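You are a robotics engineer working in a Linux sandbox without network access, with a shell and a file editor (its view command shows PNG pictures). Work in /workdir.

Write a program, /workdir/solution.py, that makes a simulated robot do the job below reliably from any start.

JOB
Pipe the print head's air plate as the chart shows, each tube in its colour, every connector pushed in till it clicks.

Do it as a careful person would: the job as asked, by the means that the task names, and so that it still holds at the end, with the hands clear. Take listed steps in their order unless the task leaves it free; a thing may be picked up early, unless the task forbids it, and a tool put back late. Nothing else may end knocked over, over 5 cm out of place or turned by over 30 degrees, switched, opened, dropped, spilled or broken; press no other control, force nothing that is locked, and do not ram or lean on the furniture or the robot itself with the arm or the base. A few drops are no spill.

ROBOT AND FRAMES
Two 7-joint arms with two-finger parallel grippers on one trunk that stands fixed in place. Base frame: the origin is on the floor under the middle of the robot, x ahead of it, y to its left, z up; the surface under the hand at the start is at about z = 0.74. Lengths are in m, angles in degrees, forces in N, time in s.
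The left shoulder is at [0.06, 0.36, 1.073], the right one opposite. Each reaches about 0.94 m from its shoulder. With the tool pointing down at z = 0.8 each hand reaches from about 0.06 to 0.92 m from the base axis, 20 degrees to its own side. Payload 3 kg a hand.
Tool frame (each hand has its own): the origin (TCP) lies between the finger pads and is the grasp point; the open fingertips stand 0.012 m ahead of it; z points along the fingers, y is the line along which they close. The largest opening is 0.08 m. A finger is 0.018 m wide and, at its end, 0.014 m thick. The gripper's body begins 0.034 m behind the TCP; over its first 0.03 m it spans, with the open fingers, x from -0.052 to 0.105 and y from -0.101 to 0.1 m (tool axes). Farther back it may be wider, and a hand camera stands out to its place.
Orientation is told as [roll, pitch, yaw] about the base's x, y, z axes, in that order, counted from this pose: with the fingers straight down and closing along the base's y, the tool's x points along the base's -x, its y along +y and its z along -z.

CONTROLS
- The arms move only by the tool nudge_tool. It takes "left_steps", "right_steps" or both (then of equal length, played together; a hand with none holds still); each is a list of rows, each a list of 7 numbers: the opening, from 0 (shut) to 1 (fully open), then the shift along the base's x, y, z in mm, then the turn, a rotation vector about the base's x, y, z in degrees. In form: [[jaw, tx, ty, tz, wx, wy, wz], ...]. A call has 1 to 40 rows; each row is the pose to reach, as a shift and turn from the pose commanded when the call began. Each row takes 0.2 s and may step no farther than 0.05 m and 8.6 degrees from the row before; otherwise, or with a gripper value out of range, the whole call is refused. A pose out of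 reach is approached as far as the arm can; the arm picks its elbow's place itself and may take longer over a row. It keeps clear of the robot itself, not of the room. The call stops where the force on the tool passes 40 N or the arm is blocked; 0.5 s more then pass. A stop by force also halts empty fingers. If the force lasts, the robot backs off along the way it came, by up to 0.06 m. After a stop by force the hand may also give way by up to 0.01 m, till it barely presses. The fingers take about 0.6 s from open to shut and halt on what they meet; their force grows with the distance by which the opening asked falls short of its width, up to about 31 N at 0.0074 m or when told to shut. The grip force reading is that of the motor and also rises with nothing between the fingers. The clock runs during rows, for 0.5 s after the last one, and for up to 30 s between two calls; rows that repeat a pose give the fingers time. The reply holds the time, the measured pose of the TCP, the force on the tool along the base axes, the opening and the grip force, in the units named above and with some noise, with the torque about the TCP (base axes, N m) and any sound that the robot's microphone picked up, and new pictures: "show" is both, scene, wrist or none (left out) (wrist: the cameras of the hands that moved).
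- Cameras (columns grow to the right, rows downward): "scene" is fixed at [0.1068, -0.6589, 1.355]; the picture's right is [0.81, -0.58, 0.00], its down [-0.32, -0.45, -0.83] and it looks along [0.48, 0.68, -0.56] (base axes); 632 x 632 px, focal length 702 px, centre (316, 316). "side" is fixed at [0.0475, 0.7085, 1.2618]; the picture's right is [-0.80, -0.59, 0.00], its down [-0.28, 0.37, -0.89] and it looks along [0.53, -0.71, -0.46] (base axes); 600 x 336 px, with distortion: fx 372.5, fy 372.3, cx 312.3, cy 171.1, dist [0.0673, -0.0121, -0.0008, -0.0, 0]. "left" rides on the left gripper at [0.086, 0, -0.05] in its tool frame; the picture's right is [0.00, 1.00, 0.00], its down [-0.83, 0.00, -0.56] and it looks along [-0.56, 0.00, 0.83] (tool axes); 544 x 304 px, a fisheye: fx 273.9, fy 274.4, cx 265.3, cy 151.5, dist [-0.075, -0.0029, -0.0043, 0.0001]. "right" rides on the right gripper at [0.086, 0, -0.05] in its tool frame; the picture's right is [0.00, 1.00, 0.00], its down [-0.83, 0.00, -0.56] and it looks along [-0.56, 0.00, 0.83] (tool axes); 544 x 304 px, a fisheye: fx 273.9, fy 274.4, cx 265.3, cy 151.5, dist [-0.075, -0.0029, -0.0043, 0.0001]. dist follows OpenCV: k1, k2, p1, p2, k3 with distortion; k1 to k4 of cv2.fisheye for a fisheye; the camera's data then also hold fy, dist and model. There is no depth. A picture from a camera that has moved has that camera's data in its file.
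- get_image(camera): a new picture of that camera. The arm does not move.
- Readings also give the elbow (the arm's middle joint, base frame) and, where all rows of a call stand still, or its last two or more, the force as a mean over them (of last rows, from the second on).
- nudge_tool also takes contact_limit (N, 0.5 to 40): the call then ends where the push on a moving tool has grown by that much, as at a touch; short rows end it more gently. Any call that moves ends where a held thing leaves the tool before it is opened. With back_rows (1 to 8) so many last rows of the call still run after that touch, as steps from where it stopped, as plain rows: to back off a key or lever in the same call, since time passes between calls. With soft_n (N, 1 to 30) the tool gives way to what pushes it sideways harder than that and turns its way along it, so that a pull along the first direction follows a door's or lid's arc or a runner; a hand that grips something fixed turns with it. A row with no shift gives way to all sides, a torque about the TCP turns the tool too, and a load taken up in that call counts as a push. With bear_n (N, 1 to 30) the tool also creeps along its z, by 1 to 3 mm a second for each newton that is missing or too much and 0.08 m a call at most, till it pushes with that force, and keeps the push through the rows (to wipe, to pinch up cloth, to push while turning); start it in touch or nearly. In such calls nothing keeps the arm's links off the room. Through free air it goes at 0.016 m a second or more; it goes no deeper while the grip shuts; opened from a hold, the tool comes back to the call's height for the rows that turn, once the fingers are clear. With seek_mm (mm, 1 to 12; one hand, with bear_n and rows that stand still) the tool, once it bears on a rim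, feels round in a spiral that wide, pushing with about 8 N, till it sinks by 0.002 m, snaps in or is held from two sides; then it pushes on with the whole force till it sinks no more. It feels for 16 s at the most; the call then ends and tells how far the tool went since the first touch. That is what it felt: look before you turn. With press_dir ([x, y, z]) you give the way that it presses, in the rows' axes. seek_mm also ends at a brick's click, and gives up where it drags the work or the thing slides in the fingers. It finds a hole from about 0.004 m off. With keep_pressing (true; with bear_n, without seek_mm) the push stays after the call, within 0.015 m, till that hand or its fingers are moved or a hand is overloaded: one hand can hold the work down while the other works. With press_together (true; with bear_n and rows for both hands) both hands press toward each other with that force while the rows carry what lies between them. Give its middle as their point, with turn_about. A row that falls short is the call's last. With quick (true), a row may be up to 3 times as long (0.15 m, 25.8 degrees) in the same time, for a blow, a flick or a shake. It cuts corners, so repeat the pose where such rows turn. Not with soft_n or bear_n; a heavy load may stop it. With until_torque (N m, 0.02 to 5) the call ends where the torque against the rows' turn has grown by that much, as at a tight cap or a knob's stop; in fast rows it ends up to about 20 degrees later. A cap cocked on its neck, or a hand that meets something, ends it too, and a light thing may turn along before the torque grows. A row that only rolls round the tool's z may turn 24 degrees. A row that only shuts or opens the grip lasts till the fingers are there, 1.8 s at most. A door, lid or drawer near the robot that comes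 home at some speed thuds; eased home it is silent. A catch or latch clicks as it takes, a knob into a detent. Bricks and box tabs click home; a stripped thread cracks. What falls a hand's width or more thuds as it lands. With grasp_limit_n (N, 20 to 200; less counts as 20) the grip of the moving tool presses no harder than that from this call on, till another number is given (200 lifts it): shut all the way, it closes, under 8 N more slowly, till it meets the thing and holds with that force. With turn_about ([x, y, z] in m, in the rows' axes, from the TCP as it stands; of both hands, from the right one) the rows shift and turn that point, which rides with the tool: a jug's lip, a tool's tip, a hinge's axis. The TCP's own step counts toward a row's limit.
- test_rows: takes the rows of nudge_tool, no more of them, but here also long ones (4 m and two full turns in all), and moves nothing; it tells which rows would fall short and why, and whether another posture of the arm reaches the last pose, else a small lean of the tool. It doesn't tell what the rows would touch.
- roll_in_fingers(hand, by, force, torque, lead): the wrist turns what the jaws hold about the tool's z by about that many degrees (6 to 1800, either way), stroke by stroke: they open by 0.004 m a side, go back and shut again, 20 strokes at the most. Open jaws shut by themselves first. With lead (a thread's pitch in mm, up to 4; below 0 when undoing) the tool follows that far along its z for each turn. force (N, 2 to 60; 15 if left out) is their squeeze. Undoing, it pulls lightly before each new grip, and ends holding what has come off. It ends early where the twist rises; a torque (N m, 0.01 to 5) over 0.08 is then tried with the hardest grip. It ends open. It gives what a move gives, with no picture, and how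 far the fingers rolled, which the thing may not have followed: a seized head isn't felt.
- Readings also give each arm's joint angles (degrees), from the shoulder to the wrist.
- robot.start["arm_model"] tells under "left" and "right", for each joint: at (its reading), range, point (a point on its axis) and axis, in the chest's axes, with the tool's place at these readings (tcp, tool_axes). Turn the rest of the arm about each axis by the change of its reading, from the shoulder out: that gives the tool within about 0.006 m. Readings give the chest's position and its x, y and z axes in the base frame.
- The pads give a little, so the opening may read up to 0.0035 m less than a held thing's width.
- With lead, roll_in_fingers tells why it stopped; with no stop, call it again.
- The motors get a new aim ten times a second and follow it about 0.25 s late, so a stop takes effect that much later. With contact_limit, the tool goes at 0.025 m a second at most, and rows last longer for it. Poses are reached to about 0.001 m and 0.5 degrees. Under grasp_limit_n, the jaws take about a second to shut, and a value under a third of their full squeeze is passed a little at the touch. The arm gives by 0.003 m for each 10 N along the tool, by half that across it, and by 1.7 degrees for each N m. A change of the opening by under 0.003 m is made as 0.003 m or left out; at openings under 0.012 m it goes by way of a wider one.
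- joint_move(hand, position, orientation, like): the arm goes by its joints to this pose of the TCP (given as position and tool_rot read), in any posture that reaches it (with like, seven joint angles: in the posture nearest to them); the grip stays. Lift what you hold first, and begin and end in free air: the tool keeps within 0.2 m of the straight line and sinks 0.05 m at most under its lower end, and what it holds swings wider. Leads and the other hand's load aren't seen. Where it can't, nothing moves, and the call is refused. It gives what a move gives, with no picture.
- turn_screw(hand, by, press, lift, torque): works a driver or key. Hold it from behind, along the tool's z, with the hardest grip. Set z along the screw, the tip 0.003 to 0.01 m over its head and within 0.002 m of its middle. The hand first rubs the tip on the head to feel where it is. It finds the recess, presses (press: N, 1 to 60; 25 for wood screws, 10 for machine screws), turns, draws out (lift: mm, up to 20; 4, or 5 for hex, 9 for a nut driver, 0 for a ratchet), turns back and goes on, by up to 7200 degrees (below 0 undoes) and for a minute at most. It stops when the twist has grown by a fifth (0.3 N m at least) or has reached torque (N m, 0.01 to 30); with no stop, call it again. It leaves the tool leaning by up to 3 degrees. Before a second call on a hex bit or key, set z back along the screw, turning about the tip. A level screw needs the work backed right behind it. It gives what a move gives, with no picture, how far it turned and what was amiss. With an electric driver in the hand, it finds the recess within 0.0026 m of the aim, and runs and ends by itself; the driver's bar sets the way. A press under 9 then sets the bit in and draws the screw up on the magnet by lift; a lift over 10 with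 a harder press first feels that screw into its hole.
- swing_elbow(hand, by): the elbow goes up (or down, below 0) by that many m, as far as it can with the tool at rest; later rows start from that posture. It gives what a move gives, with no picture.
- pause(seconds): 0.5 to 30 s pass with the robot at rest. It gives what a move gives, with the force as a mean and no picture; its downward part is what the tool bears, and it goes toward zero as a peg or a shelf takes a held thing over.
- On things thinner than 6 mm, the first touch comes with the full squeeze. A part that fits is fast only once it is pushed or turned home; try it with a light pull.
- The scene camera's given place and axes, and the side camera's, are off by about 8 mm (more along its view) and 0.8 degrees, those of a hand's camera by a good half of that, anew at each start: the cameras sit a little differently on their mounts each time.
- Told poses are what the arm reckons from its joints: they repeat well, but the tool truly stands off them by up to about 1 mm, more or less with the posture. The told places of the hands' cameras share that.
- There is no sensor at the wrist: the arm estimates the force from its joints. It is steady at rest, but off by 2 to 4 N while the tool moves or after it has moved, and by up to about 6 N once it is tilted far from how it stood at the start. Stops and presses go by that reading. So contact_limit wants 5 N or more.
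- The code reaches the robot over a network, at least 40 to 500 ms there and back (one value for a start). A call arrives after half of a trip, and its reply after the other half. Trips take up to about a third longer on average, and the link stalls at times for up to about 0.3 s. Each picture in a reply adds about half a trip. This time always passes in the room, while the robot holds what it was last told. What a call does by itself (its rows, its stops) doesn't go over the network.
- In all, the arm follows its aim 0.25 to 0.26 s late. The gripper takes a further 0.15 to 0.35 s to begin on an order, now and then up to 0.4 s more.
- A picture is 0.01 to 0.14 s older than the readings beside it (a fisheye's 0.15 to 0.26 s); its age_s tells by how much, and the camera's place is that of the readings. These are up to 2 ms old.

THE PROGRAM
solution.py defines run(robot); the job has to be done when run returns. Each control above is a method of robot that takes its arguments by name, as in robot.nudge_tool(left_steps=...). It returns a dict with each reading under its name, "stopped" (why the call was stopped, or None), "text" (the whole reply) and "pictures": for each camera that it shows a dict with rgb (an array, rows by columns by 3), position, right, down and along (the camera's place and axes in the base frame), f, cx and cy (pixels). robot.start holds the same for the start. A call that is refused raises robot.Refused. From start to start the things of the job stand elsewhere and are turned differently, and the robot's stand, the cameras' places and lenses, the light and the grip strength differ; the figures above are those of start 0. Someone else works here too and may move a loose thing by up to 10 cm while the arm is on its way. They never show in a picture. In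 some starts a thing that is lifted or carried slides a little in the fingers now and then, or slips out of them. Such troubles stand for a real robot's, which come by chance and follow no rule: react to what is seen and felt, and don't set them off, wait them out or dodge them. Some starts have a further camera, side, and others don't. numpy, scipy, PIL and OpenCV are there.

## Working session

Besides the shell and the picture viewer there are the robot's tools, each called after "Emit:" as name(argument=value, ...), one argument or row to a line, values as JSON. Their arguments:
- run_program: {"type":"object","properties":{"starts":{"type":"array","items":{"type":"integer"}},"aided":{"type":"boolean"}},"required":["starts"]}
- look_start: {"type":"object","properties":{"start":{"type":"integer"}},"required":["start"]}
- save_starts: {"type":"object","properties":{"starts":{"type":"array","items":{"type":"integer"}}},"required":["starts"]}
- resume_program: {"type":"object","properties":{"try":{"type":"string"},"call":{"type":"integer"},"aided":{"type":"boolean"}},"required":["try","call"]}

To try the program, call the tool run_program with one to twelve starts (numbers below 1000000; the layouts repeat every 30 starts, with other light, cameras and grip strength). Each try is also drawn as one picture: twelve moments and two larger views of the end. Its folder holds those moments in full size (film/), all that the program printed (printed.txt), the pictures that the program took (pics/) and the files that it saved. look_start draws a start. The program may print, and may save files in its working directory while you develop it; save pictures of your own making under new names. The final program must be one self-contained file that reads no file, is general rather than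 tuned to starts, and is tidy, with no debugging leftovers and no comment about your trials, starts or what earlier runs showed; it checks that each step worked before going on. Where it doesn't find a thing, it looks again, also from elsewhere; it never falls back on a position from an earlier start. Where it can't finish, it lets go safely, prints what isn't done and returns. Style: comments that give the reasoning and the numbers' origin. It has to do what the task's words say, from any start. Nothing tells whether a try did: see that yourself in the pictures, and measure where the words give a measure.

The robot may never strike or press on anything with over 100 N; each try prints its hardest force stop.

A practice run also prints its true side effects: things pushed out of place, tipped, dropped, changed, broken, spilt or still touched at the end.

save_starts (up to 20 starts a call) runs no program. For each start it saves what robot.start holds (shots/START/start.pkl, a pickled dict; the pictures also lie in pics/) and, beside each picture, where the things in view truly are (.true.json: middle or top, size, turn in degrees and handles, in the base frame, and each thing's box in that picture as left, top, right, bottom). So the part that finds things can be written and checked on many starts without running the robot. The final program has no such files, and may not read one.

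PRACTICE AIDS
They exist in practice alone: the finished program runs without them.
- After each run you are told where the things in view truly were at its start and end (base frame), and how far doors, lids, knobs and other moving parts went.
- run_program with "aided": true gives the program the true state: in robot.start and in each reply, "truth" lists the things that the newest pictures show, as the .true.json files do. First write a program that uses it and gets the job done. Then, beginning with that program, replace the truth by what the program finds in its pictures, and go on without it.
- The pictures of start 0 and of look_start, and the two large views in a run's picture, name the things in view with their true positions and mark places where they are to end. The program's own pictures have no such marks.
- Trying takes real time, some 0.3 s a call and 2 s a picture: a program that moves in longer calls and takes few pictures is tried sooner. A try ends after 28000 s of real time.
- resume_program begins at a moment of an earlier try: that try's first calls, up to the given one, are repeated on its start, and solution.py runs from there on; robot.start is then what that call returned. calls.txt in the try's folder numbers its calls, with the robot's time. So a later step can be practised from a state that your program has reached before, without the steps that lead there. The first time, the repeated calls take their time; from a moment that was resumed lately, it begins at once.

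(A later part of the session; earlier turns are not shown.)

```bash
cd /workdir && wc -l src/*.py && cat src/a_geom.py src/b_rig.py
```

```text
  105 src/a_geom.py
   90 src/b_rig.py
  131 src/c_plate.py
  150 src/d_table.py
   50 src/dbg.py
  168 src/e_fit.py
  527 src/f_steps.py
 1221 total
import contextlib

import cv2
import numpy as np
from scipy import ndimage
from scipy.optimize import least_squares
from scipy.spatial.transform import Rotation

UP = np.array([0.0, 0.0, 1.0])


# ---------------------------------------------------------------- geometry

def unit(vector):
    vector = np.asarray(vector, float)
    return vector / np.linalg.norm(vector)


def level(bearing):
    """The level direction that lies so many degrees left of straight ahead."""
    return np.array([np.cos(np.radians(bearing)), np.sin(np.radians(bearing)), 0.0])


def bearing_of(vector):
    return np.degrees(np.arctan2(vector[1], vector[0]))


def angle_between(a, b):
    return np.degrees(np.arccos(np.clip(unit(a) @ unit(b), -1, 1)))


def turn(vector):
    """The matrix of a rotation vector in degrees."""
    return Rotation.from_rotvec(vector, degrees=True).as_matrix()


def turn_from(a, b):
    """The least rotation that takes the direction a to b."""
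    axis = np.cross(unit(a), unit(b))
    return turn(axis / max(np.linalg.norm(axis), 1e-9) * angle_between(a, b))


def tool_axes(roll, pitch, yaw):
    """The tool's x, y and z as columns, from an orientation as the robot tells it."""
    return Rotation.from_euler("xyz", [roll, pitch, yaw], degrees=True).as_matrix() @ np.diag([-1.0, 1.0, -1.0])


# ---------------------------------------------------------------- cameras

LENS = np.array([0.086, 0.0, -0.051])       # a hand camera's place in its tool frame
SIGHT = unit([-0.56, 0.0, 0.83])            # and the way it looks


class Picture:
    """A hand camera's picture. trim corrects the camera's told data: a shift (m) and a turn
    (rad) in the camera's own axes."""

    def __init__(self, data, trim):
        self.data = data
        self.rgb = data["rgb"].astype(np.float32)
        self.set_trim(trim)

    def set_trim(self, trim):
        data = self.data
        told = Rotation.from_matrix(np.array([data["right"], data["down"], data["along"]]).T)
        self.eye = np.array(data["position"]) + told.apply(trim[:3])
        self.axes = (told * Rotation.from_rotvec(trim[3:6])).as_matrix()
        self.focal = np.array([data["f"], data["fy"]])
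        self.centre = np.array([data["cx"], data["cy"]])

    def bend(self, angle):
        """The fisheye's image radius, over the angle off its axis."""
        return np.polyval([*self.data["dist"][::-1], 1.0], angle * angle)

    def project(self, points):
        local = (np.asarray(points) - self.eye) @ self.axes
        radius = np.hypot(local[..., 0], local[..., 1]) + 1e-12
        angle = np.minimum(np.arctan2(radius, local[..., 2]), 1.45)
        return self.centre + self.focal * local[..., :2] * (angle * self.bend(angle) / radius)[..., None]

    def shows(self, points, margin=3):
        """Whether points lie in the picture; its corners, past 62 degrees, are black."""
        rows, columns = self.rgb.shape[:2]
        pixel = self.project(points)
        sight = np.asarray(points) - self.eye
        ahead = sight @ self.axes[:, 2] > 0.47 * np.linalg.norm(sight, axis=-1)
        return ahead & np.all((pixel > margin) & (pixel < [columns - 1 - margin, rows - 1 - margin]), axis=-1)

    def sample(self, points, image=None):
        """The image (by default the colours) at a two-dimensional array of points."""
        pixel = self.project(points).astype(np.float32)
        return cv2.remap(self.rgb if image is None else image, pixel[..., 0], pixel[..., 1],
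                         cv2.INTER_LINEAR, borderMode=cv2.BORDER_REPLICATE)


def level_grid(middle, half, step):
    """Points of a level plane round middle; rows run along x and columns along y."""
    x, y = (np.arange(-round(h / step), round(h / step) + 1) * step for h in np.broadcast_to(half, 2))
    return np.stack(np.broadcast_arrays(x[:, None], y[None, :], 0.0), axis=-1) + middle


def view_of(target, distance, axes):
    """The TCP at which a hand so turned has the target in the middle of its picture."""
    return np.asarray(target) - axes @ (LENS + SIGHT * distance)


# ---------------------------------------------------------------- arms

class Trouble(Exception):
    """A step did not work."""


class Rig:
    """The two arms, with the newest readings and the trim of their cameras."""

    def __init__(self, robot):
        self.robot = robot
        self.reply = robot.start
        self.jaw = {hand: 1.0 for hand in ("left", "right")}
        self.trim = {hand: np.zeros(6) for hand in ("left", "right")}
        self.heard = ""

    def take(self, reply):
        self.reply = reply
        self.heard += " ".join(line for line in reply["text"].splitlines() if line.startswith("heard"))
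        dbg.reply(self)  #DBG

    def place(self, hand):
        return np.array(self.reply[hand + "_position"])

    def axes(self, hand):
        return tool_axes(*self.reply[hand + "_tool_rot"])

    def opening(self, hand):
        return self.reply[hand + "_opening"]

    def move(self, goals, hold=0, stride=0.035, swing=8.0, **options):
        """Takes each hand of goals to its (place, axes) on a straight line, both together; None
        keeps either as it is. Rows are reckoned from the measured pose, so errors don't add up.
        stride (m) and swing (degrees) are a row's longest step. options go to nudge_tool and
        ask for a stop, so the move tells whether none came; without them a stop is trouble."""
        paths, count = {}, 1
        for hand, (place, axes) in goals.items():
            shift = np.zeros(3) if place is None else np.asarray(place) - self.place(hand)
            spin = np.zeros(3) if axes is None else Rotation.from_matrix(
                axes @ self.axes(hand).T).as_rotvec(degrees=True)
            count = max(count, int(np.ceil(max(np.linalg.norm(shift) / stride, np.linalg.norm(spin) / swing))))
            paths[hand] = np.r_[shift * 1000, spin]
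        shares, done = [*np.arange(1, count + 1) / count] + [1.0] * hold, 0.0
        while shares:
            part, shares = shares[:40], shares[40:]
            steps = {hand + "_steps": [[self.jaw[hand], *(path * (share - done)).tolist()] for share in part]
                     for hand, path in paths.items()}
            self.take(self.robot.nudge_tool(**steps, **options))
            if self.reply["stopped"]:
                if not options:
                    raise Trouble("a move was stopped: " + self.reply["stopped"])
                return False
            done = part[-1]
        dbg.goal(self, goals)  #DBG
        return True

    def go(self, hand, place=None, axes=None, **options):
        return self.move({hand: (place, axes)}, **options)

    def settle(self, hand, place, orientation, posture):
        """Goes to a pose, and there to a known posture, from which the elbow wanders off move by move."""
        self.go(hand, place, tool_axes(*orientation))
        if np.abs(np.subtract(self.reply[hand + "_joint angles"], posture)).max() > 8:
            with contextlib.suppress(self.robot.Refused):
                self.take(self.robot.joint_move(hand=hand, position=place, orientation=orientation, like=posture))

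    def raise_elbow(self, hand):
        """Near the other arm the robot may swing an elbow far out and down, and it stays there."""
        if abs(self.reply[hand + "_joint angles"][2]) > 45:
            with contextlib.suppress(self.robot.Refused):
                self.take(self.robot.swing_elbow(hand=hand, by=0.1))
            dbg.say("  elbow", dbg.n, np.array(self.reply[hand + "_joint angles"]).round(), self.reply["text"][-150:].replace("\n", " ") if 0 else "")  #DBG

    def set_jaw(self, hand, opening):
        """Opens or shuts the fingers to a width in m; a lone row lasts till they are there."""
        self.jaw[hand] = opening / 0.08
        self.go(hand, hold=3)

    def wait(self, seconds):
        self.take(self.robot.pause(seconds=seconds))

    def look(self, hand):
        """A picture from a hand at rest."""
        reply = self.robot.get_image(camera=hand)
        # The camera's told place and the TCP's reading disagree by a millimetre; moves go by the reading.
        data = reply["pictures"][hand] | {"position": self.place(hand) + self.axes(hand) @ LENS}
        dbg.picture(self, hand, reply, data)  #DBG
        return Picture(data, self.trim[hand])
```

```bash
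cd /workdir && sed -n 1,420p src/f_steps.py
```

```text
# ---------------------------------------------------------------- the job

# The chart, from left to right, so that the right hand always comes from the side that has no
# tubes yet. The far port is first: at the second one the tube then leads away from the hand.
CHART = [
    ("black", "AIR", "P"),
    ("green", "SQUEEGEE DOWN", "1A"), ("orange", "SQUEEGEE UP", "1B"),
    ("green", "FLOOD DOWN", "2A"), ("orange", "FLOOD UP", "2B"),
    ("orange", "LIFT DOWN", "3B"), ("green", "LIFT UP", "3A"),
]
# The bearing on which the right hand stands off each port. It keeps the camera between the
# collars, the fingers off the neighbouring connector and, at the cylinders, the hand off the chart.
APPROACH = {name: -120 for name in PORTS} | {
    "AIR": -65, "P": -65, "1A": -65, "1B": -105, "2A": -65, "2B": -95, "3A": -85, "3B": -95}

SLANT = 38          # between the fingers and a held connector: room for the tube above, the plate below
# The TCP stands this far above a held barrel's middle and off its axis. The fingers reach 15 mm
# below the TCP, the barrel 13 mm below its middle, so the barrel meets the collar first.
GRIP_HEIGHT, GRIP_DEPTH = 0.007, 0.004
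# Where a hand pinches a tube, from a barrel's middle: at least, at best and at most. The left hand's
# short end then hangs clear of the plate, and far enough below for the right hand to take it.
HOLD = {"left": (0.113, 0.118, 0.133), "right": (0.068, 0.083, 0.098)}
SPAN = TUBE_LENGTH + 2 * CONNECTOR_HALF     # from one barrel's middle to the other
SEAT = 0.01         # how deep a stem goes in
SAG = 0.037         # the length that a tube takes up in bending from level to hanging
CLEAR = 1.03        # a height over the arches of the fitted tubes, which rise to 0.98
HEADING = 25        # the way a tube runs in the left hand: about that of the arches
# The left hand then leans to the left of that, round the tube, out of the right hand's way.
OFFERING = turn(level(HEADING) * -42) @ tool_axes(0, 0, HEADING + 180)
LEAN_AWAY = turn(level(HEADING) * -10)
HANDOVER = np.array([0.5, 0.0, 1.36])       # both hands reach it, and a tube hangs clear of the arches
PASSING = -110      # the bearing from the left hand to the right one there; it suits both wrists' ranges
PARK = {"left": ([0.46, 0.36, 1.12], [0, 0, -90]), "right": ([0.46, -0.2, 1.12], [0, -10, 90])}
POSTURE = {"left": [0, -28, 0, 139, 0, 69, -90], "right": [18, -24, 0, 137, 11, 64, -76]}


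def slanted(bearing, slant):
    """A hand that stands off its TCP on a bearing, leaning so many degrees, the camera below."""
    return tool_axes(0, -slant, bearing + 180)


def upright_grip(slant):
    """A connector as it ought to lie in the tool's frame."""
    axes = slanted(0, slant)
    return Connector([-GRIP_DEPTH, 0, -GRIP_HEIGHT] @ axes, -UP @ axes)


def vantage(target, axes, back=0.0):
    """The TCP from which the camera sees a hanging connector from 25 degrees above, against the
    table, and the fingers stay 6 cm short of it."""
    sight = unit(axes @ SIGHT * [1, 1, 0]) * 0.91 - UP * 0.42
    return target - sight * (0.175 + back) - axes @ LENS


class Piper:
    """The left hand holds a tube so that both connectors hang down; the right hand takes one after
    the other out of the air, upright as they have to go in, and plugs it."""

    def __init__(self, robot):
        self.rig = Rig(robot)
        self.plate = None
        self.seated = {}        # the ports that have clicked, and where each was found
        self.from_end = 0       # how far from a barrel's middle the tube is held
        self.origin = {}        # where each hand last found a tube

    def holds(self, hand):
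        """Shut fingers read 0.0027 on a tube and 0.012 on a barrel."""
        return self.rig.jaw[hand] == 0 and self.rig.opening(hand) > 0.0012

    def holds_barrel(self):
        return self.holds("right") and 0.011 < self.rig.opening("right") < 0.0135

    def park(self, hand):
        rig = self.rig
        if rig.place(hand)[2] < CLEAR:
            rig.go(hand, [*rig.place(hand)[:2], CLEAR + 0.03], stride=0.025)
        rig.settle(hand, *PARK[hand], POSTURE[hand])

    # ------------------------------------------------------------ looking

    def survey(self):
        """Finds the plate and trims both hand cameras on it."""
        rig, down = self.rig, tool_axes(0, 30, 0)
        dbg.tag = "cal"  #DBG
        self.park("left")
        for spot in ((0.53, -0.08), (0.53, 0.05), (0.53, -0.22), (0.65, -0.08)):
            rig.go("right", view_of([*spot, COLLAR_TOP], 0.37, down), down, hold=2)
            pictures = {"right": [rig.look("right")], "left": []}
            plate = spot_plate(pictures["right"][0])
            if plate is None:
                continue
            # Each view: the spot on the plate, its distance, and the hand's pitch and yaw.
            for hand, views in (
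                    ("right", ((-0.02, -0.07, 0.21, 25, -50), (-0.03, 0.08, 0.21, 25, 10),
                               (-0.02, 0.03, 0.23, -5, 55), (-0.03, -0.08, 0.21, 20, 115))),
                    ("left", ((-0.03, 0.08, 0.23, 15, 50), (-0.03, 0.06, 0.22, 20, -10), (-0.02, 0.05, 0.23, 0, -70)))):
                for x, y, distance, pitch, yaw in views:
                    axes = tool_axes(0, pitch, yaw)
                    rig.go(hand, view_of(plate.at(x, y), distance, axes), axes, hold=2)
                    pictures[hand].append(rig.look(hand))
                rig.go(hand, [0.44, SHOULDER[hand][1], 1.12], tool_axes(*PARK[hand][1]))
            self.plate = calibrate(rig, plate, pictures)
            if self.plate is not None:
                pickle.dump((self.plate.middle, self.plate.yaw, rig.trim), open("cal.pkl", "wb"))  #DBG
                self.park("left")
                self.park("right")
                return
        raise Trouble("the plate was not found")

    def locate(self, hand, colour, guess, axes):
        """A hanging connector near guess, from two pictures of a hand so turned. If it doesn't show,
        the hand looks again from farther back, and against another background."""
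        rig = self.rig
        rig.jaw[hand] = 0.8
        dbg.tag = "hang"  #DBG
        for swing, back in ((0, 0.0), (0, 0.05), (0, 0.0), (-20, 0.05), (-20, 0.0)):
            turned, pictures = turn(UP * swing) @ axes, []
            for side in (0.055, -0.055):
                rig.go(hand, vantage(guess.middle, turned, back) + turned[:, 1] * side, turned, hold=2)
                pictures.append(rig.look(hand))
            spotted, score = spot_connector(pictures, colour, guess, 0.04 + back)
            fitted, share = fit_any_tilt(pictures, colour, spotted)
            dbg.say("  locate", dbg.n, "off", (fitted.middle - guess.middle) * 1000, "tilt", np.degrees(fitted.axis[:2]), round(score, 2), round(share, 2), dbg.near(fitted.middle))  #DBG
            if score > 0.35 and share > 0.7:
                if back == 0:
                    return fitted
                guess = Connector(fitted.middle, guess.axis)
        raise Trouble(f"no {colour} connector hangs where it should")

    def in_hand(self, colour, held, picture=None):
        """The connector in the right hand, in the tool's frame, measured anew; or None."""
        place, axes = self.rig.place("right"), self.rig.axes("right")
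        seen = measure_held(picture or self.rig.look("right"), colour,
                            Connector(place + axes @ held.middle, axes @ held.axis), axes[:, 1])
        return seen and Connector((seen.middle - place) @ axes * [1, 0, 1], held.axis)

    # ------------------------------------------------------------ fetching a tube

    def pinch(self, hand, colour, spot):
        """Looks for a tube of the colour round a spot on that hand's side of the plate, and lifts it.
        Tells whether one lay there."""
        rig, side, failed = self.rig, SIDE[hand], []
        middle = np.r_[self.plate.at(spot[0], spot[1] * side)[:2], TABLE]
        neutral = tool_axes(0, 0, -50 * side)       # from here the short way round is never past the wrist's stop
        for _ in range(6):
            axes = tool_axes(0, 25, -90 * side)
            rig.jaw[hand] = 1.0
            dbg.tag = "table"  #DBG
            rig.go(hand, view_of(middle - [0, 0.04 * side, 0], 0.4, axes), axes, hold=2)
            table = TableMap(rig.look(hand), middle, (0.36, 0.24))
            choice = best_pinch(table, self.plate, hand, colour, HOLD[hand], failed)
            if choice is None:
                return False
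            point, yaw, course, self.from_end = choice
            axes = tool_axes(0, 0, yaw)
            rig.jaw[hand] = PINCH_OPENING / 0.08
            rig.go(hand, [*point[:2], CLEAR + 0.05], neutral)
            rig.go(hand, axes=axes)
            rig.go(hand, [*point[:2], TABLE + 0.12], axes)
            rig.go(hand, [*point[:2], TABLE + 0.06], axes, stride=0.012, hold=2)
            dbg.tag = "over"  #DBG
            # The tube may have been moved since the first picture.
            offset = tube_offset(rig.look(hand), colour, course, axes[:, 1])
            if offset is not None:
                point = point + offset
                rig.go(hand, [*point[:2], TABLE + 0.018], axes, stride=0.005, contact_limit=10)
                # The fingertips, 0.012 ahead of the TCP, have to touch the table to get round a 4 mm tube.
                rig.go(hand, [*point[:2], TABLE + 0.009], axes, stride=0.001, contact_limit=6)
                rig.set_jaw(hand, 0)
                dbg.state(rig, "  pinched")  #DBG
                if self.holds(hand) and rig.opening(hand) < 0.0045:
                    rig.go(hand, [*point[:2], 1.15], axes, stride=0.025)
                    rig.go(hand, axes=neutral)
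                    if self.holds(hand):
                        self.origin[hand] = point
                        return True
                rig.set_jaw(hand, PINCH_OPENING)
            failed.append(point)
            rig.go(hand, [*point[:2], CLEAR + 0.05], stride=0.025)
            rig.go(hand, axes=neutral)
        raise Trouble(f"the {colour} tube could not be picked up")

    def hand_over(self, colour):
        """The right hand holds a tube at or near one end; the left one takes it near the other."""
        rig, across = self.rig, level(PASSING)
        rig.go("right", [HANDOVER[0], rig.place("right")[1], HANDOVER[2]], stride=0.025)
        rig.go("right", HANDOVER, slanted(PASSING, 0), stride=0.025)
        # From a held barrel the tube first rises, so it hangs higher and farther out.
        out, down = (0.0, SPAN - 0.1) if self.holds_barrel() else (0.035, SPAN - SAG - self.from_end)
        hanging = Connector(HANDOVER - across * out - UP * down, -UP)
        # Level and with the camera on top, so that the tube lies in the fingers as after a pinch.
        axes = slanted(PASSING + 180, 90) @ turn([0, 0, 180])
        rig.go("left", vantage(hanging.middle, axes, 0.06), tool_axes(0, 0, -20))
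        rig.go("left", vantage(hanging.middle, axes, 0.03), axes)
        for _ in range(3):
            hanging = self.locate("left", colour, hanging, axes)
            point, pictures = hanging.middle + UP * HOLD["left"][1], []
            dbg.tag = "tube"  #DBG
            for side in (-0.035, 0.035):
                rig.go("left", point - across * 0.06 - UP * 0.02 + axes[:, 1] * side, axes, hold=2)
                pictures.append(rig.look("left"))
            point = spot_tube(pictures, colour, point)
            if point is None:
                continue
            rig.jaw["left"] = 0.4
            rig.go("left", point - across * 0.05, axes)
            rig.go("left", point - across * 0.002, axes, stride=0.015, hold=2)
            rig.set_jaw("left", 0)
            rig.look("left"); dbg.state(rig, "  handed")  #DBG
            if self.holds("left"):
                break
            rig.set_jaw("left", 0.05)
            rig.go("left", point - across * 0.06)
        else:
            raise Trouble("the left hand missed the tube")
        self.from_end = HOLD["left"][1]
        # The hands swap roles like a see-saw, so that the right one's end is not let fall or kinked.
        pivot, chord = np.cross(UP, across), HANDOVER - point
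        for share in np.linspace(0.2, 1, 5):
            place, tipped = point + UP * 0.05 * share, turn(pivot * 80 * share)
            rig.move({"left": (place, tipped @ axes),
                      "right": (place + turn(pivot * 130 * share) @ chord, tipped @ slanted(PASSING, 0))}, stride=0.03)
        dbg.tag = "seesaw"; rig.look("left"); rig.look("right"); dbg.state(rig, "  seesaw")  #DBG
        rig.set_jaw("right", 0.04)
        rig.go("right", rig.place("right") + across * 0.06, stride=0.02)
        self.park("right")
        rig.go("left", place + [0, 0.1, 0], tool_axes(0, 0, 0), stride=0.025)

    def fetch(self, colour):
        """Gets a tube into the left hand, unless it has one."""
        # The tubes lie 0.2 to 0.45 m to the sides of the plate's middle.
        for spot in ((0, 0.32), (0.12, 0.25), (-0.08, 0.25), (0, 0.46)):
            for hand in SIDE:
                if not any(map(self.holds, SIDE)) and not self.pinch(hand, colour, spot):
                    self.park(hand)
        if self.holds("right"):
            self.hand_over(colour)
        if not self.holds("left"):
            raise Trouble(f"no {colour} tube was found")

    def put_down(self, hand):
        """Lays the hand's tube where there has been room for one. Going sideways as it goes down,
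        the hand leaves both ends trailing."""
        rig, side = self.rig, SIDE[hand]
        spot = self.origin.get(hand, self.plate.at(0, 0.32 * side))
        spot = np.array([np.clip(spot[0], self.plate.middle[0] - 0.05, 0.65), self.plate.middle[1] + 0.42 * side, TABLE])
        axes = tool_axes(0, 0, 0)
        rig.go(hand, [*rig.place(hand)[:2], 1.28], stride=0.025)
        rig.go(hand, axes=tool_axes(0, 0, -50 * side))
        rig.go(hand, spot + [0, -0.17 * side, 0.5], axes, stride=0.025)
        rig.go(hand, spot + [0, -0.17 * side, 0.3], stride=0.025)
        rig.go(hand, spot + UP * 0.03, stride=0.005, contact_limit=10)
        self.let_go(hand)

    # ------------------------------------------------------------ plugging

    def take(self, colour, guess, bearing, clearance, rise, tipping):
        """The right hand takes a connector that hangs from the left one. Gives it as it hung and as
        it lies in the tool's frame; the tube, bearing on the hand, tips it by tipping degrees."""
        rig = self.rig
        for _ in range(4):
            if not self.holds("left"):
                raise Trouble("the tube slipped out")
            # Black shows only against the table, not against the floor.
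            hanging = self.locate("right", colour, guess, slanted(-105 if colour == "black" else bearing, 25))
            guess = Connector(hanging.middle, guess.axis)
            # The box on the gripper's back, 34 mm wide, would push the tube away. The hand comes rolled
            # and off centre, so that the tube passes beside the box; shutting lines the barrel up.
            aside = level(bearing + 90)
            way = -np.sign((rig.place("left") - hanging.middle) @ aside)
            axes = turn_from(-UP, hanging.axis) @ turn(level(bearing) * -15 * way) @ slanted(bearing, SLANT)
            place = hanging.along(-GRIP_HEIGHT - rise) + level(bearing) * GRIP_DEPTH + aside * clearance * way
            rig.jaw["right"] = 0.6
            rig.go("right", place + level(bearing) * 0.05, axes)
            rig.go("right", place, axes, stride=0.01, hold=3)
            if np.linalg.norm(rig.place("right") - place) > 0.003:
                # The robot keeps the right wrist clear of the left hand.
                rig.go("right", place + level(bearing) * 0.05, stride=0.015)
                rig.go("left", axes=LEAN_AWAY @ rig.axes("left"), swing=3)
                continue
            rig.set_jaw("right", 0)
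            dbg.tag = "held"  #DBG
            held = self.holds_barrel() and self.in_hand(colour, upright_grip(SLANT + tipping))
            dbg.held(rig, held)  #DBG
            if held and abs(held.middle @ held.axis - GRIP_HEIGHT) < 0.004:
                return hanging, held
            rise += GRIP_HEIGHT - held.middle @ held.axis if held else 0
            rig.set_jaw("right", 0.048)
            rig.go("right", place + level(bearing) * 0.05, stride=0.015)
        raise Trouble("the connector was missed")

    def push(self, depth):
        """Pushes straight down by depth, with up to 28 N. The arm gives 3 mm for each 10 N, so the aim
        lies that much deeper, and is taken back afterwards."""
        rig = self.rig
        aim = rig.place("right") - UP * (depth + 0.009)
        if rig.go("right", aim, stride=0.001, contact_limit=28, hold=2):
            rig.go("right", 2 * rig.place("right") - aim, stride=0.003, contact_limit=40)

    def press_home(self, held, port, axes):
        """Pushes on a connector whose stem is in the port, till it clicks."""
        rig = self.rig
        self.push((self.stem(held) - port)[2] + SEAT)
        dbg.held(rig, held, port)  #DBG
        if "snap" not in rig.heard:
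            # The barrel slides in the fingers. The port holds the stem, so they can let go of it
            # and bear on its shoulder, with the corners that lie 15 mm below the TCP.
            rig.set_jaw("right", 0.018)
            rig.go("right", port + UP * (2 * BARREL_HALF + 0.022), axes, stride=0.004, hold=2, contact_limit=10)
            rig.set_jaw("right", 0.009)
            self.push(0.008)
            dbg.tag = "shoulder"; rig.look("right"); dbg.state(rig, "  shoulder " + rig.heard)  #DBG
            if "snap" not in rig.heard:
                raise Trouble("a connector does not click")

    def stem(self, held):
        """Where the tip of the right hand's connector is."""
        return self.rig.place("right") + self.rig.axes("right") @ held.along(CONNECTOR_HALF)

    def plug(self, name, colour, held, escort=None):
        """Plugs the held connector into a port. The left hand keeps the offset escort from the stem."""
        rig, bearing, port = self.rig, APPROACH[name], self.plate.port(name)
        axes, aim = slanted(bearing, angle_between(held.axis, UP)), np.zeros(3)

        def stem_to(tip, **options):
            place = tip - axes @ held.along(CONNECTOR_HALF)
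            if escort is None:
                return rig.go("right", place, axes, **options)
            for _ in range(4):
                stopped = not rig.move({"right": (place, axes), "left": (tip + escort, OFFERING)}, **options)
                if stopped or np.linalg.norm(rig.place("right") - place) < 0.003:
                    return not stopped
                # The robot ends a move that brings one arm too near the other.
                away = level(bearing) * -0.015 - UP * 0.003
                escort[:] += away
                rig.go("left", rig.place("left") + away)
            raise Trouble("the arms are in each other's way")

        # The second end stays on a leash of 0.33 m, so it goes no higher than it has to.
        stem_to(port + UP * (0.2 if escort is not None else 0.13), stride=0.025)
        rig.raise_elbow("right")
        # The arm's errors change with its posture, so the port is measured again in this one.
        dbg.tag = "port"  #DBG
        rays = []
        for side in (0.035, -0.035):
            stem_to(port + UP * 0.08 + level(bearing + 90) * side, stride=0.02, hold=2)
            picture = rig.look("right")
            held = self.in_hand(colour, held, picture) or held
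            collar = find_collar(picture, port, 0.006)
            if collar is not None:
                rays.append((picture.eye, unit(collar - picture.eye)))
        dbg.say("  port", name, len(rays), (meeting_point(rays, port) - port) * 1000)  #DBG
        port = meeting_point(rays, port)
        stem_to(port + UP * 0.06, stride=0.02)
        for attempt in range(5):
            if not self.holds_barrel():
                raise Trouble("the connector slipped out")
            stem_to(port + aim + UP * 0.018, stride=0.01)
            stem_to(port + aim + UP * 0.002, stride=0.004, contact_limit=8, hold=2)
            rig.heard = ""
            dbg.held(rig, held, port)  #DBG
            if escort is not None:
                rig.go("left", port - UP * 0.005 + escort)
            rig.go("right", hold=4, bear_n=22, seek_mm=4, press_dir=[0, 0, -1])
            dbg.held(rig, held, port)  #DBG
            tip = self.stem(held) - port
            if "snap" in rig.heard:
                break
            dbg.tag = "stuck"; rig.look("right")  #DBG
            if tip[2] > -0.0025:
                aim = level(bearing) * 0.003 * (-1) ** (attempt + 1)
            elif np.linalg.norm(tip[:2]) > 0.0035:
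                # A stem that has slid off the collar stands 9.5 mm from its middle, on the side where it was off.
                aim = aim - unit(tip * [1, 1, 0]) * 0.003
            else:
                self.press_home(held, port, axes)
                break
            rig.go("right", rig.place("right") + UP * 0.035, stride=0.003, hold=2, contact_limit=30)
            dbg.tag = "held"  #DBG
            held = self.in_hand(colour, held) or held
        else:
            raise Trouble(f"the stem did not find {name}")
        self.seated[name] = port
        self.withdraw(bearing)

    def withdraw(self, bearing):
        """The right hand lets go of a connector at a port and leaves on a bearing."""
        rig = self.rig
        rig.set_jaw("right", 0.022)
        rig.go("right", rig.place("right") + level(bearing) * 0.04 + UP * 0.02, stride=0.005, contact_limit=10)
        rig.go("right", rig.place("right") + [0, -0.03, 0.06], slanted(-85, 25), stride=0.02)

    def lay_aside(self, first, second):
        """Lays a finished arch over to the left with the gripper's body; left upright, it would sag
        over the next ports. It springs back unless it is held down for some seconds."""
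        rig, far, near = self.rig, self.plate.port(first), self.plate.port(second)
        bearing = min(bearing_of(far - near) - 90, -60)
        # At that height the fingertips pass 25 mm over the fitted connectors, and they go down
        # between the valves and the cylinders.
        middle = (far + near) / 2 + UP * 0.075
        start, end = middle + level(bearing) * 0.11 + UP * 0.02, middle + (far - near) * 0.12 - level(bearing) * 0.08
        rig.jaw["right"] = 0.02
        rig.go("right", start, slanted(bearing, 0), stride=0.025)
        rig.go("right", end, stride=0.015)
        rig.go("right", end - UP * 0.045, stride=0.005, contact_limit=10)
        rig.wait(5)
        dbg.leans(self, "pressed")  #DBG
        rig.go("right", end, stride=0.015)
        rig.go("right", start, stride=0.02)

    def pipe(self, colour, first, second):
        """Fits one tube, from whatever an earlier go at it has left."""
        rig = self.rig
        for name in (first, second):
            if name in self.seated:
                self.unplug(name)
        self.fetch(colour)
        # The first end is offered beside the plate, high enough for the right hand to pass over the arches.
        below = Connector([0.48, min(self.plate.middle[1] + 0.27, 0.25), CLEAR], [-0.04, 0, -1])
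```

```bash
cd /workdir && sed -n 420,530p src/f_steps.py; cat src/dbg.py; cat exp.py; cat build.sh; cat ed.py
```

```text
        below = Connector([0.48, min(self.plate.middle[1] + 0.27, 0.25), CLEAR], [-0.04, 0, -1])
        station = below.middle - level(HEADING) * 0.035 + UP * (SPAN - self.from_end - SAG)
        rig.go("left", [*rig.place("left")[:2], station[2]], tool_axes(0, 0, -70), stride=0.025)
        rig.move({"left": (station, OFFERING), "right": (below.middle + [0.07, -0.22, 0.06], slanted(-60, 25))}, stride=0.025)
        rig.wait(1.5)       # the swing dies down in about 2 s
        hanging, held = self.take(colour, below, -60, 0.007, -0.001, -1)
        drop = rig.place("left")[2] - hanging.middle[2]
        # The left arm reaches from 0.5 to 0.87 m so turned; beyond that the tube has to slant.
        port = self.plate.port(first)
        distance = np.linalg.norm((port - SHOULDER["left"])[:2])
        inwards = level(135) * max(distance - 0.87, 0) + level(0) * np.clip(1.4 * (0.5 - distance), 0, 0.06)
        # The right wrist has come close under the left hand, and moves off before it turns.
        rig.go("right", rig.place("right") + level(-80) * 0.04 + UP * 0.008, slanted(-60, SLANT), stride=0.015)
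        # It goes along on the left, clear of the right wrist, with some slack in the tube.
        self.plug(first, colour, held, level(65) * 0.05 + inwards + UP * (drop - 0.005))
        # The second end is offered to the right of the last arch. It hangs 48 mm out and 14 degrees aslant.
        outwards = level(HEADING + 180)
        place = port + outwards * 0.03 + inwards + UP * (drop + 0.001)
        guess = Connector(place + outwards * 0.047 - UP * (SPAN - drop - 0.052), outwards * 0.25 - UP)
        rig.go("right", guess.middle + level(-80) * 0.12 + UP * 0.03, slanted(-80, 25))
        rig.go("left", place, OFFERING, stride=0.015)
        rig.wait(1.5)
        hanging, held = self.take(colour, guess, -80, 0.002, 0.002, 3)
        rig.set_jaw("left", 0.02)
        rig.go("left", place - rig.axes("left")[:, 2] * 0.03, stride=0.02)
        rig.go("left", place + level(115) * 0.13 + UP * 0.1, turn(level(HEADING) * 25) @ OFFERING)
        self.park("left")
        self.plug(second, colour, held)
        if colour != "black":
            self.lay_aside(first, second)
        self.park("right")
        dbg.tag = "done"; rig.look("right"); dbg.leans(self, "done")  #DBG

    # ------------------------------------------------------------ when a step fails

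    def let_go(self, hand):
        """Opens a hand, feels its way out and parks it."""
        rig = self.rig
        rig.set_jaw(hand, 0.025)
        if rig.place(hand)[2] < CLEAR + 0.2:
            rig.go(hand, rig.place(hand) - rig.axes(hand)[:, 2] * 0.05, stride=0.005, contact_limit=15)
        if rig.place(hand)[2] < CLEAR:
            rig.go(hand, [*rig.place(hand)[:2] + [0, 0.06 * SIDE[hand]], CLEAR + 0.03], stride=0.005, contact_limit=15)
        self.park(hand)

    def unplug(self, name):
        """Pulls out the one fitted end of a tube and lifts the tube by it. That is the surest way
        to get hold of a tube whose other end lies somewhere on the plate."""
        rig, bearing = self.rig, APPROACH[name]
        axes = slanted(bearing, SLANT)
        place = self.seated[name] - UP * SEAT - axes @ upright_grip(SLANT).along(CONNECTOR_HALF)
        rig.jaw["right"] = 0.3
        rig.go("right", place + level(bearing) * 0.04 + UP * 0.14, axes, stride=0.025)
        rig.go("right", place + level(bearing) * 0.03 + UP * 0.02, stride=0.01)
        rig.go("right", place, axes, stride=0.004, contact_limit=10, hold=2)
        rig.set_jaw("right", 0)
        rig.heard = ""
        if self.holds_barrel():
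            rig.go("right", place + UP * 0.022, stride=0.001, contact_limit=35)
        dbg.state(rig, "  unplug " + rig.heard)  #DBG
        if "pop" not in rig.heard:
            raise Trouble(f"the connector does not come out of {name}")
        del self.seated[name]
        if not rig.go("right", place + UP * 0.4, stride=0.005, contact_limit=15):
            raise Trouble("the tube is caught")

    def recover(self, ports, afresh):
        """Frees the hands after a failed step. One keeps the tube if that is nowhere plugged in,
        unless it is to be picked up afresh."""
        rig = self.rig
        holding = [hand for hand in SIDE if self.holds(hand) and not self.seated.keys() & ports]
        if "right" in holding and rig.place("right")[2] < CLEAR:
            rise = UP * (CLEAR - rig.place("right")[2])
            rig.move({hand: (rig.place(hand) + rise, None) for hand in holding}, stride=0.005, contact_limit=30)
        for hand in SIDE:
            if hand not in holding[:1]:
                self.let_go(hand)
        if holding and afresh:
            self.put_down(holding[0])

    def missing(self):
        return [tube for tube in CHART if not self.seated.keys() >= set(tube[1:])]

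    def work(self):
        """Fits the tubes in turn, with up to four goes at each."""
        self.survey()
        goes = dict.fromkeys(CHART, 0)
        while tube := next((tube for tube in self.missing() if goes[tube] < 4), None):
            goes[tube] += 1
            dbg.state(self.rig, f"== {tube[1]}")  #DBG
            try:
                self.pipe(*tube)
            except Trouble as trouble:
                print(f"{tube[1]} to {tube[2]}: {trouble}")
                dbg.say("TROUBLE", trouble); dbg.state(self.rig, ""); dbg.scene(self.rig, "trouble")  #DBG
                self.recover(tube[1:], afresh=goes[tube] % 2 == 0)


def run(robot):
    piper = Piper(robot)
    try:
        piper.work()
    except Trouble as trouble:
        print(trouble)
        dbg.say("FATAL", trouble); dbg.state(piper.rig, "")  #DBG
    for colour, first, second in piper.missing():
        print(f"not done: the {colour} tube from {first} to {second}")
    dbg.scene(piper.rig, "end")  #DBG
import pickle, time, os
class dbg:
    n=0; t0=time.time(); truth=[]; tag=''; out=None
    def say(*a):
        s=' '.join(str(x.round(3 if np.abs(x).max()<1.5 else 1).tolist()).replace(', ',',') if isinstance(x,np.ndarray) else str(round(float(x),4)) if isinstance(x,(float,np.floating)) else str(x) for x in a)
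        if os.path.basename(os.getcwd())=='workdir': print(s)
        else: open('log.txt','a').write(s+'\n')
    def reply(rig):
        r=rig.reply; dbg.n+=1
        if 'truth' in r and r['truth']: dbg.truth=r['truth']
        h=[l for l in r['text'].splitlines() if l.startswith('heard')]
        if r['stopped'] or h: dbg.say('   call',dbg.n,r['clock'],'STOP',str(r['stopped'])[11:80],h)
        for l in r['text'].splitlines():
            if 'out of reach' in l: dbg.say('   call',dbg.n,'SHORT',l[:5],l[l.find('('):][:110])
    def goal(rig,goals):
        for h,(p,R) in goals.items():
            e=0 if p is None else np.linalg.norm(rig.place(h)-p); a=0 if R is None else np.degrees(Rotation.from_matrix(R@rig.axes(h).T).magnitude())
            if e>0.004 or a>2: dbg.say('   call',dbg.n,'OFF',h,round(e,4),round(a,1),np.round(rig.reply[h+'_joint angles']).astype(int))
    def picture(rig,hand,r,data):
        dbg.n+=1
        if r.get('truth'): dbg.truth=r['truth']
        pickle.dump(dict(data=data,trim=rig.trim[hand],hand=hand,tag=dbg.tag,truth=r.get('truth'),reply={k:v for k,v in rig.reply.items() if k not in('pictures','truth','arm_model')}),open(f'p{dbg.n:03d}.pkl','wb'))
    def state(rig,t):
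        r=rig.reply
        dbg.say(t,'call',dbg.n,'t',r['clock'],'real',int(time.time()-dbg.t0),*[f"{h[0]} {rig.place(h).round(3).tolist()} {np.round(r[h+'_tool_rot']).astype(int).tolist()} op {rig.opening(h)} q {np.round(r[h+'_joint angles']).astype(int).tolist()}".replace(', ',',') for h in('left','right')])
    def scene(rig,name):
        r=rig.robot.get_image(camera='scene'); dbg.n+=1; cv2.imwrite(f's{dbg.n:03d}_{name}.png',r['pictures']['scene']['rgb'][...,::-1])
    def near(p):
        ts=[t for t in dbg.truth if 'connector' in t['name']]
        if not ts: return ''
        t=min(ts,key=lambda t:np.linalg.norm(np.array(t['centre'])-p)); d=np.array(t['centre'])-p
        return f"true {(d*1000).round(1).tolist()} tilt {t['tilt']}" if np.linalg.norm(d)<.03 else ''
    def held(rig,held,port=None):
        p,R=rig.place('right'),rig.axes('right')
        if not held: return dbg.say('   held none',dbg.n,dbg.near(p),'op',rig.opening('right'))
        dbg.say('   held',dbg.n,np.array([held.middle@held.axis,held.middle@np.cross([0,1,0],held.axis)])*1e3+0.,*([] if port is None else ['tip',(p+R@held.along(CONNECTOR_HALF)-port)*1000,rig.heard[7:]]),dbg.near(p+R@held.middle),'op',rig.opening('right'))

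    def leans(piper,t=''):
        r=piper.rig.robot.get_image(camera='scene'); dbg.n+=1; cv2.imwrite(f's{dbg.n:03d}_lean.png',r['pictures']['scene']['rgb'][...,::-1]); o=[]
        for x in r.get('truth') or []:
            if 'air tube' in x['name'] and .8<x['top_z'] :
                b=[]
                for col,f,s in CHART:
                    if col in x['name']:
                        a,c=piper.plate.port(f),piper.plate.port(s); u=unit(a-c); d=np.array(x['centre'])-(a+c)/2; b.append((np.linalg.norm(d[:2])+(0 if s in piper.seated else 1),s,d@np.cross(UP,u)))
                _,s,y=min(b); o.append(f"{s}:{y*1000:.0f}/{(x['top_z']-.832)*1000:.0f}")
        dbg.say('  LEAN',dbg.n,t,*sorted(o))
    def restore(robot,run,seated=(),jaw=(1,1)):
        p=Piper(robot); m,yaw,p.rig.trim=pickle.load(open(f'/workdir/runs/{run}/cal.pkl','rb')); p.plate=Plate(m,yaw); p.seated={s:p.plate.port(s) for s in seated}; p.rig.jaw=dict(zip(('left','right'),jaw))
        pickle.dump((m,yaw,p.rig.trim),open('cal.pkl','wb')); return p
_run=run
def once(name,fault,when=lambda *a,**k:True):
    f=getattr(Piper,name); done=[]
    def g(s,*a,**k):
        if not done and when(*a,**k): done.append(1); dbg.say('FAULT',name); fault(s)
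        return f(s,*a,**k)
    setattr(Piper,name,g)
def drop(hand):
    def f(s): s.rig.set_jaw(hand,.02); s.rig.wait(1); raise Trouble('injected')
    return f
def fail(s): raise Trouble('injected')
def run(robot):
    n=pickle.load(open('/workdir/starts.pkl','rb')).get(tuple(robot.start['right_position']))
    if n==7:
        CHART[:]=CHART[1:3]; f=Piper.pinch; Piper.pinch=lambda s,h,*a:h=='right' and f(s,h,*a)
    if n==2: CHART[:]=CHART[1:2]; once('plug',drop('left'))
    if n==15: CHART[:]=CHART[:1]; once('take',drop('left'),lambda c,g,b,*a:b==-80)
    if n==3: CHART[:]=CHART[1:2]; once('take',fail); once('take',fail)
    _run(robot)
#!/bin/sh
# build.sh [exp.py]: the parts, the debugging hooks and an experiment
cd /workdir; cat src/[a-z]_*.py src/dbg.py > core.py; cat core.py $1 > solution.py; python3 -m py_compile solution.py
def sub(f,a,b,n=1):
    s=open(f).read(); assert s.count(a)>=1,(f,a[:50]); open(f,'w').write(s.replace(a,b,n))
def between(f,a,b,new):
    s=open(f).read(); i=s.index(a); j=s.index(b,i) if b else len(s); open(f,'w').write(s[:i]+new+s[j:])
A='src/a_geom.py'; R='src/b_rig.py'; D='src/d_table.py'; E='src/e_fit.py'; F='src/f_steps.py'; C='src/c_plate.py'
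```

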